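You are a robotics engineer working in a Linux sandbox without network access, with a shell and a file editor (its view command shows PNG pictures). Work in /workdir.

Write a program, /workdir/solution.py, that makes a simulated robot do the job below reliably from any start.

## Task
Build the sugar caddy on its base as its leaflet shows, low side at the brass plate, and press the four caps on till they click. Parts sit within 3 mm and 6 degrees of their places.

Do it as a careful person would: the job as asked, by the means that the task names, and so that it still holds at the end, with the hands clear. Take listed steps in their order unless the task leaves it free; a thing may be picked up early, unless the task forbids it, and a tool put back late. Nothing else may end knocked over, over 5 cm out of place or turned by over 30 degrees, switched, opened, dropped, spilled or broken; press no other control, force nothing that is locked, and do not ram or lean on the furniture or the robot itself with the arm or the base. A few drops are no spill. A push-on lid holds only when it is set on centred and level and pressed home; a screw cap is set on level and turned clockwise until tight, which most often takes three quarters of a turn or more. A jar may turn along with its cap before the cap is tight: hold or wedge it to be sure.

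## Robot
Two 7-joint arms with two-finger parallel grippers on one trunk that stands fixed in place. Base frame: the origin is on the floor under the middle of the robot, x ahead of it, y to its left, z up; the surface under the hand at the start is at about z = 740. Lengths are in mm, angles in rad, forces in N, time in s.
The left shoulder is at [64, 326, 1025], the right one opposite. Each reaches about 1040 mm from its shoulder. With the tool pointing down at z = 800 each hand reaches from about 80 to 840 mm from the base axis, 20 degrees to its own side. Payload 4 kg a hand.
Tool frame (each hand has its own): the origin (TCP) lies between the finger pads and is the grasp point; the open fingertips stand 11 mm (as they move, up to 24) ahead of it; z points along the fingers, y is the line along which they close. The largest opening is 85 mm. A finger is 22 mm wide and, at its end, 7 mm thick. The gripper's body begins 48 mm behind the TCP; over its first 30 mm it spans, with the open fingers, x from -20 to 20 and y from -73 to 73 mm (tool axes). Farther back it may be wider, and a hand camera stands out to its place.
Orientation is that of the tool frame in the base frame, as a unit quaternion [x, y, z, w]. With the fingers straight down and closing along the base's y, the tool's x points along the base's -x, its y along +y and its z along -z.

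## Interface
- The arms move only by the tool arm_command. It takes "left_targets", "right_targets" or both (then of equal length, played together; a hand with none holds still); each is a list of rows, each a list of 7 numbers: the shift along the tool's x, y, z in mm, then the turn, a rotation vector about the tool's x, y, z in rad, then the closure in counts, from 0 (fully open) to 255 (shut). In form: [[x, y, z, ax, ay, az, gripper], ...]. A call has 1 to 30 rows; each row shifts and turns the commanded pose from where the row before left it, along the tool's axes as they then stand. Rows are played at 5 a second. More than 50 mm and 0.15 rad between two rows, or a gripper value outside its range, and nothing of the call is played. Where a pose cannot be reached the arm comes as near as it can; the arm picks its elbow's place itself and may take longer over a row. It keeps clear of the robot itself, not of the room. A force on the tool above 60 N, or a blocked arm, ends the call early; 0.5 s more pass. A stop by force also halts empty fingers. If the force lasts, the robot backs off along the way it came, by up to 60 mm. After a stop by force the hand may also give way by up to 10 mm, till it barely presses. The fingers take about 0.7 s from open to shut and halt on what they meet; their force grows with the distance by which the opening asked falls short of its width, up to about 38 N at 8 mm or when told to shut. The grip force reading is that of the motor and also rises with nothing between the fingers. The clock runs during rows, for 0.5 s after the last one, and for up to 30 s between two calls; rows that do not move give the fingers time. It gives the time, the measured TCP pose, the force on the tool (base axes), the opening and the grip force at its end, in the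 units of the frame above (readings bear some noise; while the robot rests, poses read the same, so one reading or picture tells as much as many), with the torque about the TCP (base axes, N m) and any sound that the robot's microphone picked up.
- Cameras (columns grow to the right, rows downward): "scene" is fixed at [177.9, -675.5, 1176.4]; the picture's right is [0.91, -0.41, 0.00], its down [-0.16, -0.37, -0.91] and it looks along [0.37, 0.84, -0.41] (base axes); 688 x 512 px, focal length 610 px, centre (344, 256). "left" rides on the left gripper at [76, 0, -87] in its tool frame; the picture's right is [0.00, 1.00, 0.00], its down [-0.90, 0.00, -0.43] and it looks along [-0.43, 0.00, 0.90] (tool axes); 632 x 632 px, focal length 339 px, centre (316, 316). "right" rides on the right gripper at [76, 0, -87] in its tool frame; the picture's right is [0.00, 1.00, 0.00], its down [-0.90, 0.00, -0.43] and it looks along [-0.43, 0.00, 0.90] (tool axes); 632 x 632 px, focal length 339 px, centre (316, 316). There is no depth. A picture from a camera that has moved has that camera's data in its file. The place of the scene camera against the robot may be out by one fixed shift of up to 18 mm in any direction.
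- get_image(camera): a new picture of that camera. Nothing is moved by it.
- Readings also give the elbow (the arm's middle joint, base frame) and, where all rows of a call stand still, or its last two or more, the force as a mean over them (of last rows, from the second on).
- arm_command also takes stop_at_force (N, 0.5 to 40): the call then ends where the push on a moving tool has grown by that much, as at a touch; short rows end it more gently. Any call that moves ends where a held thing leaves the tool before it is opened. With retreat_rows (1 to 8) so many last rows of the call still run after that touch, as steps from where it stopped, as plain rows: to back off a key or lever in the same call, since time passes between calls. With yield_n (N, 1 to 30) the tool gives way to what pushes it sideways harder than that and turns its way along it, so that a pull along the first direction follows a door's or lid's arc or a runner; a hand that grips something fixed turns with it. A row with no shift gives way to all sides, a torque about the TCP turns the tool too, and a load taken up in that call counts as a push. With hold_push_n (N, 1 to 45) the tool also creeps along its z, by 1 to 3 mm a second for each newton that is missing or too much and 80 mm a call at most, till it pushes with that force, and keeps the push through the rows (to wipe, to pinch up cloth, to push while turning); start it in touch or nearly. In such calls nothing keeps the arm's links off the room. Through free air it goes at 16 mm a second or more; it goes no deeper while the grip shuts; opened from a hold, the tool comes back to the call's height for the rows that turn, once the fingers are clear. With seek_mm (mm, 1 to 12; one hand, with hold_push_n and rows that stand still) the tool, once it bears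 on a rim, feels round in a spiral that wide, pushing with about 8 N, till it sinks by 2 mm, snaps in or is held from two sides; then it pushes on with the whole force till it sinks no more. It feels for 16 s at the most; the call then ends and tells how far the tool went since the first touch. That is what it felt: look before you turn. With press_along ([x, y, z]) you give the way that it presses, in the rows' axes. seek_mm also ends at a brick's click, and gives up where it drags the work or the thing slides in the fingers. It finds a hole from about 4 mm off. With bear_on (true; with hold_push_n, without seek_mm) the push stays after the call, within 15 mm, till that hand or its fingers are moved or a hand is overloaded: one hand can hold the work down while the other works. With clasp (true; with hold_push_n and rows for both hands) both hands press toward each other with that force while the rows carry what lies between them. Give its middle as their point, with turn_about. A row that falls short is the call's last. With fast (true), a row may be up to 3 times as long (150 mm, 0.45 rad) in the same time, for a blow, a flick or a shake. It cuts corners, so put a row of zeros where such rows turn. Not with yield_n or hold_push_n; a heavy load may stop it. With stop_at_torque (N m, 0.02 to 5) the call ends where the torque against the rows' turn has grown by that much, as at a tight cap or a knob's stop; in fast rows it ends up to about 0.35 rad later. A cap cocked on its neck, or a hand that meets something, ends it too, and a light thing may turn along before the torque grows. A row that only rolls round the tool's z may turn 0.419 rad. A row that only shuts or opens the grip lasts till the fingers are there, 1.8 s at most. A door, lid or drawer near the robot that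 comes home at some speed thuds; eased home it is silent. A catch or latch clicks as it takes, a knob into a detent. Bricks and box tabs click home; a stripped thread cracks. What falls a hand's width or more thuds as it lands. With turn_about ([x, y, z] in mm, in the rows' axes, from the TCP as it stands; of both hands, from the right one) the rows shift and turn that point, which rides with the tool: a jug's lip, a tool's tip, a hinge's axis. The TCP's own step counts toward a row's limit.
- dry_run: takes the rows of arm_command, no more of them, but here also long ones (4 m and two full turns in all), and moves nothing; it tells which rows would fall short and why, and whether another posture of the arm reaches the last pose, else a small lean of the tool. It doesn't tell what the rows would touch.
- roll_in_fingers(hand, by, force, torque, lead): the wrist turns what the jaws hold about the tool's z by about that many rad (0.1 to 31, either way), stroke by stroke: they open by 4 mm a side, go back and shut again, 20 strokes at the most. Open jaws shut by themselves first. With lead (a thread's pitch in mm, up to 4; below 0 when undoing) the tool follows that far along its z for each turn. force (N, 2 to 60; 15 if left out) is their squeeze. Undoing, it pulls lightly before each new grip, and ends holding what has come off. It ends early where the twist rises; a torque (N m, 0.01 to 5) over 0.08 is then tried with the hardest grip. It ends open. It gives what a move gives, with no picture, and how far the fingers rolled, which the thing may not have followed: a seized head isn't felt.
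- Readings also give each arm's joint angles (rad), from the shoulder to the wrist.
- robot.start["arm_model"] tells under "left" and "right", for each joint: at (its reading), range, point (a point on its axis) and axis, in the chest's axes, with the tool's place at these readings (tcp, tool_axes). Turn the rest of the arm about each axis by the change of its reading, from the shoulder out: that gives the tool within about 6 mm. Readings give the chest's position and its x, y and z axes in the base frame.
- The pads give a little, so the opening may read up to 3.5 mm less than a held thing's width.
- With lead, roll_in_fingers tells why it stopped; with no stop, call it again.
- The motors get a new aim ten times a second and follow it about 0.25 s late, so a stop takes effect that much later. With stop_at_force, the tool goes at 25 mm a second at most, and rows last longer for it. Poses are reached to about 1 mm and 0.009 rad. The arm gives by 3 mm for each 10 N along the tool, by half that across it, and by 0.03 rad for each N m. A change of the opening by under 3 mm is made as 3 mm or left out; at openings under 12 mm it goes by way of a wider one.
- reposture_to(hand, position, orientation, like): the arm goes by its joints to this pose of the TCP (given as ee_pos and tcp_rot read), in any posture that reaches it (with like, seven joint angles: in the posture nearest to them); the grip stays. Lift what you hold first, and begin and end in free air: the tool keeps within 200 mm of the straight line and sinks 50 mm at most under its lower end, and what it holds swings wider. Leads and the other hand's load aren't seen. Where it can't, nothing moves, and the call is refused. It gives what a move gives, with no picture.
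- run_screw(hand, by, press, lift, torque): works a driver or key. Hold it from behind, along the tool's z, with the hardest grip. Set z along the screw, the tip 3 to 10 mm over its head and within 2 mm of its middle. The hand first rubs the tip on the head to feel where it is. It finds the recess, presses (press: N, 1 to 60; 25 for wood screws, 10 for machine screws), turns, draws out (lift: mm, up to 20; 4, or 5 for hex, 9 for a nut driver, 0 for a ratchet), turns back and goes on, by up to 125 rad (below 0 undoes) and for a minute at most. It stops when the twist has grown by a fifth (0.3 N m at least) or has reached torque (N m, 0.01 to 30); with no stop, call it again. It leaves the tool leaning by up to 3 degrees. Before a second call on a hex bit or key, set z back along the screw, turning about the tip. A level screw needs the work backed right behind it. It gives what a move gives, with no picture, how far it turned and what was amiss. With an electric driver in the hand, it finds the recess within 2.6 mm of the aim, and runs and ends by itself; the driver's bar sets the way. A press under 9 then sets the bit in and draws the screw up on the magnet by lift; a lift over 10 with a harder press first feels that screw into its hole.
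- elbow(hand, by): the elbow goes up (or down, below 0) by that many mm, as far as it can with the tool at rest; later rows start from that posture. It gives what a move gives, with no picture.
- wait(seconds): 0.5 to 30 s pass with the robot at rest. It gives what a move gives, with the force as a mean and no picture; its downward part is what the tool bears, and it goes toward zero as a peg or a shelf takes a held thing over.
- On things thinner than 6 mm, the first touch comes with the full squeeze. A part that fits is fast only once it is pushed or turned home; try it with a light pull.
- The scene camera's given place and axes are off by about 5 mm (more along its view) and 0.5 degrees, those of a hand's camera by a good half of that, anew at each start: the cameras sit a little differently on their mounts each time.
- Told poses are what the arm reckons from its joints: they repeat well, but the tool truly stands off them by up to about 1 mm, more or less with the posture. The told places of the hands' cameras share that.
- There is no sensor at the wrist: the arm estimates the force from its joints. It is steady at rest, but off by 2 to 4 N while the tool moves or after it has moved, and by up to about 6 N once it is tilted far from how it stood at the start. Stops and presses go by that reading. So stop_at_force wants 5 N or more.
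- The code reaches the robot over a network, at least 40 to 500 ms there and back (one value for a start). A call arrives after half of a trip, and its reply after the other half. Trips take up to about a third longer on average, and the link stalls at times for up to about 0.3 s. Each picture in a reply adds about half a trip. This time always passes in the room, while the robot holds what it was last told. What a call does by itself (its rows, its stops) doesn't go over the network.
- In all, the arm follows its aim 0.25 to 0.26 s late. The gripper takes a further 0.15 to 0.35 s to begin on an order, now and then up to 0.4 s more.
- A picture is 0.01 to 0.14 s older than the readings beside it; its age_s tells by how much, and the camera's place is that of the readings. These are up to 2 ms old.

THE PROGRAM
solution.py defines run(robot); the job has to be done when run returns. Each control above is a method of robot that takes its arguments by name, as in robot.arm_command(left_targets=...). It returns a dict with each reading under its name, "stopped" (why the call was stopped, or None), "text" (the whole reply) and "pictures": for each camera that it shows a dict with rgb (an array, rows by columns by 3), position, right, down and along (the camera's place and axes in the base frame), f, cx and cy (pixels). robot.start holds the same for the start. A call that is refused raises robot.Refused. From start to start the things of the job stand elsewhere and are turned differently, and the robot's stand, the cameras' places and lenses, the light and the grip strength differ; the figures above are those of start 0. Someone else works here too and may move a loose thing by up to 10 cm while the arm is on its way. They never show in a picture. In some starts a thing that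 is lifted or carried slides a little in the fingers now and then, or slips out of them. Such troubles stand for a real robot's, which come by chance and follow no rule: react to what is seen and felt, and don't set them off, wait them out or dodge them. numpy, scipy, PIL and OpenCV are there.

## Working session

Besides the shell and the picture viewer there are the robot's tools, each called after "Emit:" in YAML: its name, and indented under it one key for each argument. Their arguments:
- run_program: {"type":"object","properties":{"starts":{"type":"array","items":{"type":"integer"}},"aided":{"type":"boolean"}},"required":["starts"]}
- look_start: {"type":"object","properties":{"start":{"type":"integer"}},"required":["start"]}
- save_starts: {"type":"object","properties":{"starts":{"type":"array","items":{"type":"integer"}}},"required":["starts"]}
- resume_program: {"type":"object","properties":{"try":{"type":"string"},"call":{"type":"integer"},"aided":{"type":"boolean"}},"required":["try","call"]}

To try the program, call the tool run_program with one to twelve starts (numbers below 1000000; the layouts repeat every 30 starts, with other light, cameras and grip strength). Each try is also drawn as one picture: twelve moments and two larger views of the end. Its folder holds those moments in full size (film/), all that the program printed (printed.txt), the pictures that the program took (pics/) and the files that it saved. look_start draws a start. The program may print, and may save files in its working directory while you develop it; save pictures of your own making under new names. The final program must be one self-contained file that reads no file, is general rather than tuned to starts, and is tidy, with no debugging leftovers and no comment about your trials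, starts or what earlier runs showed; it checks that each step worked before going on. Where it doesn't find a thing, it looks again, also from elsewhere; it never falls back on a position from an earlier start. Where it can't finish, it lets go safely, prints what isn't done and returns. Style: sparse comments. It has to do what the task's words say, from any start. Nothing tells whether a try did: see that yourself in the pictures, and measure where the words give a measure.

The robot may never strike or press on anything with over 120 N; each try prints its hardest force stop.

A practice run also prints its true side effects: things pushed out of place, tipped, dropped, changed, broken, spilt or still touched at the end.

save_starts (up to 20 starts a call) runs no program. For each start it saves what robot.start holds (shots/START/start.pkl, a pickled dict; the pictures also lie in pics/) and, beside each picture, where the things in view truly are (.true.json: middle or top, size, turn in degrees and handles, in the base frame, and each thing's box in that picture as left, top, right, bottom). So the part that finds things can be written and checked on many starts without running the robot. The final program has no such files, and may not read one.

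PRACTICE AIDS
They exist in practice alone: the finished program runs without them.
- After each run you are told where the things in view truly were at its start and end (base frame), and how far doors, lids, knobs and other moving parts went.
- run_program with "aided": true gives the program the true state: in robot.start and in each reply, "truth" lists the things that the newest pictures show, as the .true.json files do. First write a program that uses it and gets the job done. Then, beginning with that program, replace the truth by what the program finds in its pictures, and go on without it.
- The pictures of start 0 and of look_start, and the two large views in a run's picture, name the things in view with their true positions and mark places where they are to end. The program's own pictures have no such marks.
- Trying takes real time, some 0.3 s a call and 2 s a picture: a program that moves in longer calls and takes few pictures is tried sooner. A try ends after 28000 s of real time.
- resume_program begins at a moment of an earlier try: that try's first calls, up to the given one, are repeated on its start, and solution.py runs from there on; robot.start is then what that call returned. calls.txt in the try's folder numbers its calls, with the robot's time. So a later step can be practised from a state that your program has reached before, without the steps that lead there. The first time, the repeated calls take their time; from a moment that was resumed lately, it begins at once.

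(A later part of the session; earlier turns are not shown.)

```bash
cd /workdir; cat src/70_plan.py src/30_kit.py
```

```text
# ---------------------------------------------------------------- choosing a hand and a grasp

CLEAR_Z = TABLE + 145
PULL_DEPTH = -4.0


def open_width(name):
    return width_of(name) + (9 if width_of(name) == THICK else 12)


@functools.lru_cache(maxsize=64)
def hand_points(opening):
    """Points all over the gripper, its camera and the wrist, in the tool frame."""
    blocks = gripper_blocks(opening) + [np.array(list(itertools.product(*sides)), float) for sides in (
        ((20, 110), (-35, 35), (-78, -130)), ((-60, 0), (-30, 30), (-85, -130)))]
    lines = [np.linspace(p, q, 2 + int(norm(q - p) / 9)) for block in blocks
             for p, q in itertools.combinations(block, 2)]
    rings = [np.c_[circle(48), np.full(12, z)] for z in range(-90, -340, -30)]
    return np.unique(np.vstack(lines + rings).round(), axis=0)


def depth_behind(X, rack_x):
    """How far each point stays in front of the leaflet and its stand, which lean away behind the racks."""
    h = X[:, 2] - TABLE
    return rack_x + np.minimum(115 + 0.55 * h, 195) + 5 * np.maximum(h - 280, 0) - X[:, 0]


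def room_behind(X, rack_x):
    return depth_behind(X, rack_x).min()


def crowding(gap):
    return max(0, (7 - gap) / 4) ** 2 + 20 * (gap < 0.5)


def pose_cost(T, points, scene, rack_x):
    """What it costs that a hand at T comes close to the bodies or to the leaflet."""
    X = apply(T, points)
    near = [body for body in scene if norm(body.T[:2, 3] - T[:2, 3]) < 300]
    return crowding(min(gaps(X, near, 7).min(), room_behind(X, rack_x) + 20))


def pair_cost(hand, A, points_a, B, points_b):
    """What it costs that this hand is at A while the other one is at B."""
    gap = cKDTree(apply(A, points_a)).query(apply(B, points_b), distance_upper_bound=40)[0].min()
    wrists = hand.sign * (apply(A, (0, 0, -WRIST)) - apply(B, (0, 0, -WRIST)))[1]
    return crowding((gap - 8) / 2) + max(0, (200 - wrists) / 50) ** 2


def grasps(name):
    """Tool poses in a part's frame, each with a cost."""
    if name == "cap":
        options = [(h, tilt, 25.0 + 11 * abs(tilt), 10 * abs(tilt)) for h in range(0, 360, 30)
                   for tilt in (0, 0.12, -0.12)]
    elif "post" in name:
        options = [(h, tilt, top_of(name) - 2, 3 * abs(tilt) + 2 * (tilt < 0)) for h in range(0, 360, 90)
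                   for tilt in (0, 0.22, 0.44, -0.22, -0.44)]
    else:
        options = [(h, tilt, top_of(name) + (7 if name == "long divider" else 3), cost) for h in (0, 180)
                   for tilt, cost in ((0.4, 0), (0.22, 0.7), (0, 2), (-0.22, 4), (-0.4, 5))]
    return [(tool_pose((0, 0, z), np.radians(h), tilt), cost) for h, tilt, z, cost in options]


def twins(name):
    """The turns about the vertical that leave a part as it is."""
    if name == "cap":
        return [shift(yaw=k * PI / 6) for k in range(12)]
    return [shift(yaw=a) for a in (0, PI)[:2 if name in ("front board", "back board", "long divider") else 1]]


class Plan:
    def __init__(self, cost, hand, part, grasp, place):
        self.cost, self.hand, self.part, self.grasp, self.place = cost, hand, part, grasp, place
        self.origin = part.T

    def resembles(self, other):
        return (self.hand is other.hand and self.part.name == other.part.name
                and abs(self.place @ self.grasp - other.place @ other.grasp).max() < 0.3
                and norm(self.origin[:3, 3] - other.origin[:3, 3]) < 10)


def plans(hands, parts, places, base, scene, rack_x):
    """All ways to bring one of the parts to one of the places on the base, the easiest first."""
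    name = parts[0].name
    points, known = hand_points(open_width(name)), {}

    def cost_at(T, part):
        key = (id(part), T.round(2).tobytes())
        if key not in known:
            cost = pose_cost(T, points, [body for body in scene if body is not part], rack_x)
            known[key] = [cost + max(hand.strain(shift(z=z) @ T) for z in (0, 70, 140)) for hand in hands]
        return known[key]

    found = []
    for part, (grasp, cost) in itertools.product(parts, grasps(name)):
        take = [0] * len(hands) if part.fallen else cost_at(part.T @ grasp, part)
        for place in (p @ twin for p in places for twin in twins(name)):
            put = cost_at(base @ place @ grasp, None)
            found += [Plan(cost + a + b, hand, part, grasp, place) for hand, a, b in zip(hands, take, put)]
    return sorted(found, key=lambda plan: plan.cost)


def caps_next(caps, places):
    """The caps and the places to choose from: short posts first, and for them the nearest caps."""
    short = [T for T in places if T[1, 3] < 0]
    tall = [T for T in places if T[1, 3] > 0]
    returned = [cap for cap in caps if cap.for_tall_post]
    if returned and tall:
        return returned, tall
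    if short:
        return sorted(caps, key=lambda cap: cap.T[0, 3])[:len(short)], short
    return caps, tall


def pulling_plans(hands, cap, base, scene, rack_x):
    """Ways for one hand to grip a cap on a short post while the other holds the front board down beside it."""
    x = apply(inv(base), cap.T[:3, 3])[0]
    outward = yaw_of(base) + PI * (x < 0)
    grips = [(tool_pose(apply(cap.T, (0, 0, PULL_DEPTH)), outward + PI + turn, -lean), lean + abs(turn))
             for turn in (0, -0.5, 0.5) for lean in (0, 0.15, 0.3)]
    holds = [(tips_on(apply(base, (x - np.sign(x) * reach, -HALF_Y, 46)), outward + turn, -lean), reach / 40 + lean)
             for reach in (48, 60) for turn in (0, -0.5, 0.5) for lean in (0.4, 0.5, 0.6)]
    wide, shut = (X[X[:, 2] < -30][::3] for X in (hand_points(open_width("cap")), hand_points(0)))
    found = []
    for puller, holder in itertools.permutations(hands):
        firsts = [(puller.strain(A) + pose_cost(A, wide, scene, rack_x) + cost, A) for A, cost in grips]
        seconds = [(holder.strain(B) + pose_cost(B, shut, scene, rack_x) + cost, B) for B, cost in holds]
        found += [(a + b + pair_cost(puller, A, wide, B, shut), puller, A, holder, B)
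                  for (a, A), (b, B) in itertools.product(firsts, seconds) if a + b < 15]
    return [way[1:] for way in sorted(found, key=lambda way: way[0])]


def free_spots(scene, rack_x, number=3):
    """Roomy places on the table, among the things that stand on it and near the robot's middle."""
    feet = np.vstack([apply(body.T, body.shape.corners)[:, :2] for body in scene])
    hull = cv2.convexHull(feet.astype(np.float32))
    score = np.full(GRID.shape[:2], -9.0)
    for i in itertools.product(range(0, len(GRID), 6), range(0, GRID.shape[1], 6)):
        x, y = GRID[i]
        if x < rack_x + 20 and abs(y) < 400 and cv2.pointPolygonTest(hull, (x, y), True) > -10:
            room = gaps(np.array([(x, y, TABLE + z) for z in (10, 40, 70)]), scene, 65).min()
            score[i] = min(room, 65) - 0.05 * np.hypot(x - 420, y) if room > 35 else -9
    return [GRID[i] for i, value in peaks(score, number, 70) if value > 0]


# ---------------------------------------------------------------- taking up a part that has fallen

def pinches(name):
    """Frames in a part whose y is a line to close the fingers along, each with the part's width there."""
    if name == "cap":
        return [(shift(yaw=k * PI / 6) @ shift(x, 0, 7), 30.0) for k in range(6) for x in (-10, 0, 10)]
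    if "post" in name:
        return [(shift(z=z, yaw=yaw), 28.0) for z in np.linspace(12, top_of(name) - 10, 5) for yaw in (0, PI / 2)]
    half, slope = SHAPES[name].high[0], top_of(name, 1) - top_of(name)
    by_faces = [(shift(x, 0, z), THICK) for x in np.linspace(22 - half, half - 22, 7) for z in (10, top_of(name, x) - 10)]
    by_edges = [(pose((x, 0, top_of(name, x) / 2), (0, -slope / 2, 0)) @ pose(rot=(PI / 2, 0, 0)), top_of(name, x))
                for x in ((-52, 52) if half < 100 else (-85, -62, 62, 85))]
    return by_faces + by_edges


def catch_width(width):
    return min(width + 10, 85)


def hand_gap(T, points, scene):
    X = apply(T, points)
    return min(X[:, 2].min() - TABLE, gaps(X, [b for b in scene if norm(b.T[:2, 3] - T[:2, 3]) < 300], 7).min())


def catches(hands, part, scene, rack_x):
    """All ways to grip the part as it lies: cost, hand, grasp and width, the easiest first."""
    pad, found = np.array(list(itertools.product(range(-10, 11, 2), [0], np.arange(-29.5, 0)))), []
    core, least = (Shape([], plain=[([circle(3.5)], 1, 11)]), 30) if part.name == "cap" else (part.shape, 90)
    for (frame, width), flip, angle in itertools.product(pinches(part.name), (0, PI), np.arange(24) * PI / 12):
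        tips = frame @ pose(rot=(0, angle, 0)) @ shift(yaw=flip)
        if (part.T @ tips)[2, 2] > -0.45:
            continue
        shut, wide = hand_points(width), hand_points(catch_width(width))
        for depth in (16, 11, 7, 3, 1, -3):
            area = 2 * core.contains(apply(tips @ shift(z=depth), pad)).sum()
            grasp = tips @ shift(z=depth - tip_reach(width))
            T = part.T @ grasp
            if area < least or min(hand.strain(T) for hand in hands) > 6 or (gap := hand_gap(T, shut, scene)) < 0.8:
                continue
            gap = min(gap + 2, *(hand_gap(T @ shift(z=-back), wide, scene + [part]) for back in (0, 20, 45)))
            if gap > 0.8 and room_behind(apply(T, wide), rack_x) > -15:
                cost = 3.3 * least / area + 0.5 * crowding(gap) + norm((T - middle_of(part))[:2, 3]) / 80
                found += [(cost + max(hand.strain(shift(z=z) @ T) for z in (0, 140)), hand, grasp, width)
                          for hand in hands]
                break
    return sorted((catch for catch in found if catch[0] < 14), key=lambda catch: catch[0])


def stands(hand, grasp, width, spots, scene, rack_x):
    """Upright poses on the spots for a part in this grasp, each with its cost."""
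    points = hand_points(catch_width(width))
    drop = max(0, 2 - apply(grasp, points)[:, 2].min())
    if drop > 35 or grasp[2, 2] > -0.4:
        return []
    poses = sorted((shift(*p, TABLE, k * PI / 6) for p in spots for k in range(12)), key=lambda T: hand.strain(T @ grasp))
    return [(hand.strain(T @ grasp) + drop / 2 + pose_cost(T @ grasp, points, scene, rack_x), T) for T in poses[:14]]


def meetings(giver, held, width, taker, grasp, name):
    """Poses in mid-air at which a part can pass from one hand's grasp to the other's, each with its cost."""
    a, b = held[:3, 2], grasp[:3, 2]
    if not -0.8 < a @ b < 0.6:
        return []
    ours, theirs = apply(held, hand_points(catch_width(width))[::2]), apply(grasp, hand_points(open_width(name))[::2])
    gap = cKDTree(ours).query(np.vstack([theirs, theirs + (0, 0, 25)]), distance_upper_bound=30)[0].min()
    if gap < 7:
        return []
    up, across = -(a + b) / norm(a + b), giver.sign * (b - a) / norm(b - a)
    frame = np.eye(4)
    frame[:3] = np.c_[np.cross(across, up), across, up, (held + grasp)[:3, 3] / 2]
    found = []
    for x, lean, turn in itertools.product((440, 520), (0, -0.4, -0.8), (0, -0.5, 0.5)):
        M = pose((x, 0, 1020), (0, lean, 0)) @ shift(yaw=turn) @ inv(frame)
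        found.append((giver.strain(M @ held) + taker.strain(M @ grasp) + crowding(gap / 2) + abs(lean) + abs(turn), M))
    return found

# ---------------------------------------------------------------- the kit

TABLE, ROUNDING = 740.0, 0.15
HALF_X, HALF_Y = 118.0, 78.0
SOCKET, SOCKET_DEPTH, BASE_THICK = 29.2, 12.0, 20.0
NOTCH_X, NOTCH_Y, SLOT, THICK = 39.3, 26.0, 10.2, 9.0
RACK_FLOOR, RACK_PITCH = TABLE + 12, 48.0


def base_shape():
    rim, h = box(-140, 140, -100, 100), SOCKET / 2
    holes = [box(x - h, x + h, y - h, y + h) for x in (-HALF_X, HALF_X) for y in (-HALF_Y, HALF_Y)]
    return Shape([([rim], -BASE_THICK, -SOCKET_DEPTH), ([rim] + holes, -SOCKET_DEPTH, 0)], step=3.0)


def rack_shape():
    ribs = [box(-50, 50, y - 5.6, y + 5.6) for k in range(4) for y in (RACK_PITCH * k - 11.1, RACK_PITCH * k + 11.1)]
    return Shape([([box(-55, 55, -22, 166)], -12, 0), (ribs, 0, 10)], step=6.0)


def post_shape(height):
    g = SLOT / 2
    grooved = [(-14, -14), (14, -14), (14, -g), (9, -g), (9, g), (14, g), (14, 14),
               (g, 14), (g, 9), (-g, 9), (-g, 14), (-14, 14)]
    return Shape([([box(-14, 14, -14, 14)], 0, SOCKET_DEPTH), ([np.array(grooved)], SOCKET_DEPTH, height)],
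                 step=1.5, plain=[([circle(4.6)], height, height + 8.5)])


def top_line(half, height, slope, notches, floor):
    """A board's top edge from +x to -x, with chamfered notches."""
    g, c = SLOT / 2, 1.5
    line = [(half, height + slope * half)]
    for x in notches:
        line += [(x + g + c, height + slope * (x + g + c)), (x + g, height + slope * (x + g) - c), (x + g, floor),
                 (x - g, floor), (x - g, height + slope * (x - g) - c), (x - g - c, height + slope * (x - g - c))]
    return line + [(-half, height - slope * half)]


def foot_line(half, slots=(), depth=0.0):
    """A board's lower edge from -x to +x, with chamfered corners and slots."""
    g, c = SLOT / 2, 2.0
    line = [(-half, c), (c - half, 0)]
    for x in slots:
        line += [(x - g - c, 0), (x - g, c), (x - g, depth), (x + g, depth), (x + g, c), (x + g + c, 0)]
    return line + [(half - c, 0), (half, c)]


def board(outline):
    return Shape([([np.array(outline, float)], -THICK / 2, THICK / 2)], axis=1)


SLOPE = 32 / (2 * HALF_Y)
SHAPES = {
    "base": base_shape(),
    "rack": rack_shape(),
    "short post": post_shape(64.0),
    "tall post": post_shape(96.0),
    "cap": Turned([(14, 0), (14.7, 1), (14.7, 9), (13.5, 12), (10, 14)]),
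    "front board": board(foot_line(108.5) + top_line(108.5, 46, 0, (NOTCH_X, -NOTCH_X), 32)),
    "back board": board(foot_line(108.5) + top_line(108.5, 78, 0, (NOTCH_X, -NOTCH_X), 64)),
    "end board": board(foot_line(68.5) + top_line(68.5, 62, SLOPE, (NOTCH_Y, -NOTCH_Y), 36)),
    "long divider": board([(-122.5, 36), (-112.5, 36)] + foot_line(112.5) + [(112.5, 36), (122.5, 36)]
                          + top_line(122.5, 50, 0, (NOTCH_X, -NOTCH_X), 25)),
    "sloped divider": board([(-82.5, 32), (-72.5, 32)] + foot_line(72.5, (-NOTCH_Y, NOTCH_Y), 25)
                            + [(72.5, 61), (82.5, 61)] + top_line(82.5, 62, SLOPE, (), 0)),
}
RACKS = (("long divider", "back board", "long divider", "front board"),
         ("sloped divider", "end board", "sloped divider", "end board"))


def width_of(name):
    return 30.0 if name == "cap" else 28.0 if "post" in name else THICK


def top_of(name, x=0.0):
    """The height of a part's top, dowel aside, at x along it."""
    if name in ("end board", "sloped divider"):
        return 62 + SLOPE * x
    return {"short post": 64.0, "tall post": 96.0}.get(name, SHAPES[name].high[2])


def corners(z_front, z_back, sides):
    """Poses at the base's corners, turned so that a post's grooves face its neighbours."""
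    yaws = {(-1, -1): 0, (1, -1): PI / 2, (1, 1): PI, (-1, 1): -PI / 2}
    return [shift(x * HALF_X, y * HALF_Y, z_back if y > 0 else z_front, yaw)
            for (x, y), yaw in yaws.items() if y in sides]


# The leaflet's steps: a part, its places on the base (the plate is at -y), and the height at which it enters.
STEPS = (
    ("short post", corners(-SOCKET_DEPTH, -SOCKET_DEPTH, [-1]), SOCKET_DEPTH),
    ("tall post", corners(-SOCKET_DEPTH, -SOCKET_DEPTH, [1]), SOCKET_DEPTH),
    ("front board", [shift(y=-HALF_Y)], 52),
    ("back board", [shift(y=HALF_Y)], 84),
    ("end board", [shift(x=x, yaw=PI / 2) for x in (-HALF_X, HALF_X)], 84),
    ("long divider", [shift(y=y) for y in (-NOTCH_Y, NOTCH_Y)], 70),
    ("sloped divider", [shift(x=x, yaw=PI / 2) for x in (-NOTCH_X, NOTCH_X)], 78),
    ("cap", corners(52, 84, [-1, 1]), 8),
)
```

```bash
cd /workdir; sed -n 300,510p src/80_job.py
```

```text
        hand.load.T = view.tool @ hand.first_hold
        pivot = hand.load.T @ shift(*inv(hand.first_hold)[:3, 3], heading_of(inv(hand.first_hold)))
        fit = fit_edges([view], [hand.load], self.scene, pivot, (sideways, 0.3, upward, 0.002, tipping, 0.002))
        hand.hold = inv(view.tool) @ hand.load.T
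        note("load", fit.support, fit.count, fit.move)  # DEV

    # ------------------------------------------------------------ handling

    def pick(self, plan):
        hand, part = plan.hand, plan.part
        hand.grip(open_width(part.name))
        depth = top_of(part.name) - apply(plan.grasp, (0, 0, 24))[2]
        if not self.travel(hand, shift(z=depth + 55) @ part.T @ plan.grasp):
            raise Setback(f"the {part.name} is out of reach")
        for rise in (depth + 20, depth + 12):
            view, before = hand.look(), part.T
            turn = 0.001 if part.name == "cap" else 0.04 if "post" in part.name else 0.006
            loose = 5 if part.name == "cap" else 2
            fit = fit_edges([view], [part], self.scene, before, (loose, loose, 0.6, 0.002, 0.002, turn))
            note("see", fit.support, fit.count, fit.move)  # DEV
            if fit.support < 0.5:
                self.loose.remove(part)
                self.lost_at = before[:2, 3]
                raise Setback(f"the {part.name} is not where it was")
            if "post" in part.name:
                fit_grooves([view], part, self.scene)
            part.T = levelled(part.T, before[2, 3])
            if part.name == "cap" and right_way_up([view], part, self.scene) < -0.3:
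                part.T, part.fallen = part.T @ turned_over("cap"), True
                raise Setback("a cap lies upside down")
            if abs(wrap(yaw_of(part.T) - yaw_of(before))) > 0.5:
                raise Setback(f"the {part.name} faces another way")
            self.check(hand, hand.line(shift(z=rise) @ part.T @ plan.grasp, step=12 if rise > depth + 15 else 4))
        T = part.T @ plan.grasp
        self.check(hand, hand.line(T, step=5, stop_at_force=9))
        hand.grip(0)
        note("gripped", part.name, hand.opening, hand.force, untwist(inv(T) @ hand.T))  # DEV
        self.loose.remove(part)
        if not hand.feels(width_of(part.name)):
            raise Setback(f"the {part.name} is not between the fingers")
        view = hand.look()
        hand.take(part, inv(plan.grasp) @ shift(z=T[2, 3] - hand.T[2, 3]), width_of(part.name))
        self.see_load(hand, view, 1.0, 0.3)
        hand.first_hold = hand.hold
        self.check(hand, hand.line(shift(z=30) @ hand.T, step=8))

    def aim(self, plan):
        """The part's place on the base; boards and caps go where their posts really stand."""
        T = self.base.T @ plan.place
        if "board" in plan.part.name:
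            grooves = np.vstack([apply(inv(T) @ post.T, [(11.5, 0, 60), (0, 11.5, 60)]) for post in self.posts])
            a, b = sorted(grooves[np.argsort(abs(grooves[:, 1]))[:2]], key=lambda p: p[0])
            return T @ shift(*(a + b)[:2] / 2, 0, np.arctan2(*(b - a)[1::-1]))
        if plan.part.name == "cap":
            post = min(self.posts, key=lambda body: norm(body.T[:2, 3] - T[:2, 3]))
            return shift(*(apply(post.T, (0, 0, top_of(post.name))) - T[:3, 3])) @ T
        return T

    def align(self, plan, height, sideways):
        """Brings the part straight above its place, as the hand's camera sees the two."""
        hand, part = plan.hand, plan.part
        self.check(hand, hand.line(shift(z=height) @ self.aim(plan) @ inv(hand.hold), step=6))
        play = 0.5 if part.name == "cap" else 0.35 if "divider" in part.name else 0.25
        slack = np.array([play, play, 2.5, 0.007, 0.007, play / part.shape.high[0]])
        for turn in range(7):
            view = hand.look()
            self.see_caddy(view, CLOSE)
            self.see_load(hand, view, sideways, 4)
            goal = shift(z=height) @ self.aim(plan)
            move = np.r_[goal[:3, 3] - part.T[:3, 3], untwist(goal @ inv(part.T))[3:]]
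            note("align", move)  # DEV
            move *= abs(move) > slack * (1 + 0.2 * turn)
            if not move.any():
                break
            hand.trim(part.T[:3, 3], move * (0.8, 0.8, 1, 1, 1, 0.9))

    def insert(self, plan, entry):
        hand, part = plan.hand, plan.part
        if not self.travel(hand, shift(z=entry + 25) @ self.aim(plan) @ inv(hand.hold)):
            raise Setback(f"the place of the {part.name} is out of reach")
        thin = width_of(part.name) == THICK
        for sideways in (0.15 if thin else 0.5, 1.0, 2.0):
            view = hand.look()
            self.see_caddy(view, ROUGH)
            self.see_load(hand, view, sideways, 4)
            self.align(plan, entry + (8 if thin else 4), sideways)
            seat = self.aim(plan)[2, 3]
            reply = hand.line(shift(z=seat - 1.5 - part.T[2, 3]) @ hand.T, step=2.5, stop_at_force=7)
            left = part.T[2, 3] - seat
            note("down", left, hand.force, reply["stopped"])  # DEV
            self.check(hand, {"stopped": None})
            if left < min(entry / 2, 9):
                return
            hand.line(shift(z=entry + 15 - left) @ hand.T, step=4)
        raise Setback(f"the {part.name} does not go in")

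    def release(self, hand):
        part, hand.load = hand.load, None
        hand.grip(open_width(part.name))
        hand.line(shift(z=45) @ hand.T, step=10)

    def set_down(self, hand, T):
        """Stands the held part on the table or in its rack."""
        part = hand.load
        if not self.travel(hand, shift(z=40) @ T @ inv(hand.hold)):
            raise Setback(f"the {part.name} cannot be put down")
        if width_of(part.name) == THICK:
            view, rack = hand.look(), min(self.racks, key=lambda body: norm(body.T[:3, 3] - T[:3, 3]))
            probe = Body("rack", rack.shape, rack.T)
            fit_edges([view], [probe], [b for b in self.scene if b is not rack], T, (1, 1, 0.5, 0.001, 0.001, 0.005))
            self.see_load(hand, view, 0.5, 4)
            T = levelled(probe.T @ inv(rack.T) @ T, RACK_FLOOR)
            hand.line(shift(z=20) @ T @ inv(hand.hold), step=5)
        goal = T @ inv(hand.hold)
        goal = shift(z=max(-4, TABLE + 1.5 - apply(goal, hand_points(hand.opening))[:, 2].min())) @ goal
        hand.line(goal, step=2.5, stop_at_force=7)
        self.check(hand, {"stopped": None})
        note("set down", part.T[:3, 3] - T[:3, 3], hand.force)  # DEV
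        if hand.T[2, 3] > goal[2, 3] + (10 if width_of(part.name) == THICK else 18):
            raise Setback(f"the {part.name} cannot be put down")
        self.release(hand)
        part.T, part.fallen = T, False
        self.loose.append(part)

    def bear_on(self, hand, T, force):
        """Sets shut fingers down at T and presses harder and harder, up to the force or a click."""
        hand.line(shift(z=-4) @ T, step=2.5, stop_at_force=6)
        while not hand.hears("snap", "click") and hand.force[2] < force and abs(hand.T[2, 3] - T[2, 3]) < 8:
            if hand.line(shift(z=-3.5) @ hand.T)["stopped"]:
                break
        note("pressed", hand.heard, hand.force, hand.T[:3, 3] - T[:3, 3])  # DEV

    def press(self, hand, part, force):
        """Presses on top of a fitted part; returns how much too high the fingers found it."""
        top = apply(part.T, (0, 0, part.shape.high[2] if "post" in part.name else top_of(part.name)))
        T = min((tips_on(top, heading_of(hand.T), tilt) for tilt in (0, tilt_of(hand.T))),
                key=lambda T: max(hand.strain(T), 0.5))
        hand.grip(0)
        above = shift(z=12) @ T
        if norm((hand.T - T)[:2, 3]) > 30 and not self.travel(hand, shift(z=50) @ T):
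            raise Setback(f"the top of the {part.name} is out of reach")
        self.check(hand, hand.line(above, step=8))
        self.bear_on(hand, T, force)
        high = hand.T[2, 3] - T[2, 3]
        hand.line(shift(z=50 + 0.7 * hand.force[2]) @ hand.T, step=10)
        hand.grip(open_width("cap"))
        return high

    def pull_off(self, cap):
        """Takes a cap off its short post; the other hand keeps the post down by way of the front board."""
        others = [body for body in self.scene if body is not cap]
        for puller, A, holder, B in pulling_plans(self.hands, cap, self.base.T, others, self.rack_x)[:12]:
            back = shift(yaw=heading_of(B)) @ (-1, 0, 0, 0)
            near, far = (shift(*(back[:3] * out + (0, 0, up))) @ B for out, up in ((25, 25), (150, 120)))
            puller.grip(open_width("cap"))
            holder.grip(0)
            if self.travel(puller, shift(z=60) @ A) and self.drive(holder, far):
                break
        else:
            raise Setback("the cap cannot be pulled off")
        note("pull", puller.side, heading_of(A), heading_of(B), tilt_of(B), B[:3, 3])  # DEV
        before = cap.T
        fit = fit_edges([puller.look()], [cap], self.scene, before, (1.5, 1.5, 0.5, 0.001, 0.001, 0.001))
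        note("see", fit.support, fit.count, fit.move)  # DEV
        self.check(puller, puller.line(shift(*(cap.T - before)[:3, 3]) @ A, step=5, stop_at_force=9))
        self.check(holder, holder.line(near, step=25, stop_at_force=12))
        self.check(holder, holder.line(shift(z=8) @ B, step=6, stop_at_force=12))
        puller.heard = holder.heard = ""
        self.bear_on(holder, B, 42)
        puller.grip(0)
        hold = inv(puller.T) @ cap.T
        for _ in range(12):
            reply = puller.line(shift(z=4) @ puller.T)
            note("pulling", puller.T[:3, 3], puller.force, puller.opening, reply[holder.side + "_force"])  # DEV
            if reply["stopped"] or puller.hears("pop") or puller.T[2, 3] > A[2, 3] + 14:
                break
        if puller.hears("pop"):
            self.built.remove(cap)
            puller.take(cap, hold, width_of("cap"))
            cap.clicked = False
        else:
            puller.grip(open_width("cap"))
        holder.line(shift(z=0.7 * holder.force[2] + 5) @ holder.T, step=10)
        holder.play(between(holder.T, near, step=12) + between(near, far, step=25))
        self.check(puller, puller.line(shift(z=45) @ puller.T, step=10))
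        if not puller.load:
            raise Setback("the cap did not come off")

    # ------------------------------------------------------------ the steps

    def plans(self, parts, places, base):
        """The ways to bring a part to a place, with those that have failed before put last."""
        ways = plans(self.hands, parts, places, base, self.scene, self.rack_x)
        for plan, other in itertools.product(ways, self.failed):
            plan.cost += 4 * plan.resembles(other)
        return sorted(ways, key=lambda plan: plan.cost)

    def open_steps(self):
        """The leaflet's steps that still have free places."""
        taken = [(body.name, body.place[:3, 3]) for body in self.built]
        steps = [(name, [T for T in places if not any(name == kind and norm(T[:3, 3] - p) < 1 for kind, p in taken)],
                  entry) for name, places, entry in STEPS]
        return [step for step in steps if step[1]]

    def choose(self, name, places):
        """The easiest way to the hardest place, so that it gets the first choice of parts."""
        parts = [body for body in self.loose if body.name == name and not body.fallen]
        if name == "cap":
            parts, places = caps_next(parts, places)
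        if not parts:
            raise Setback(f"no {name} is at hand")
```

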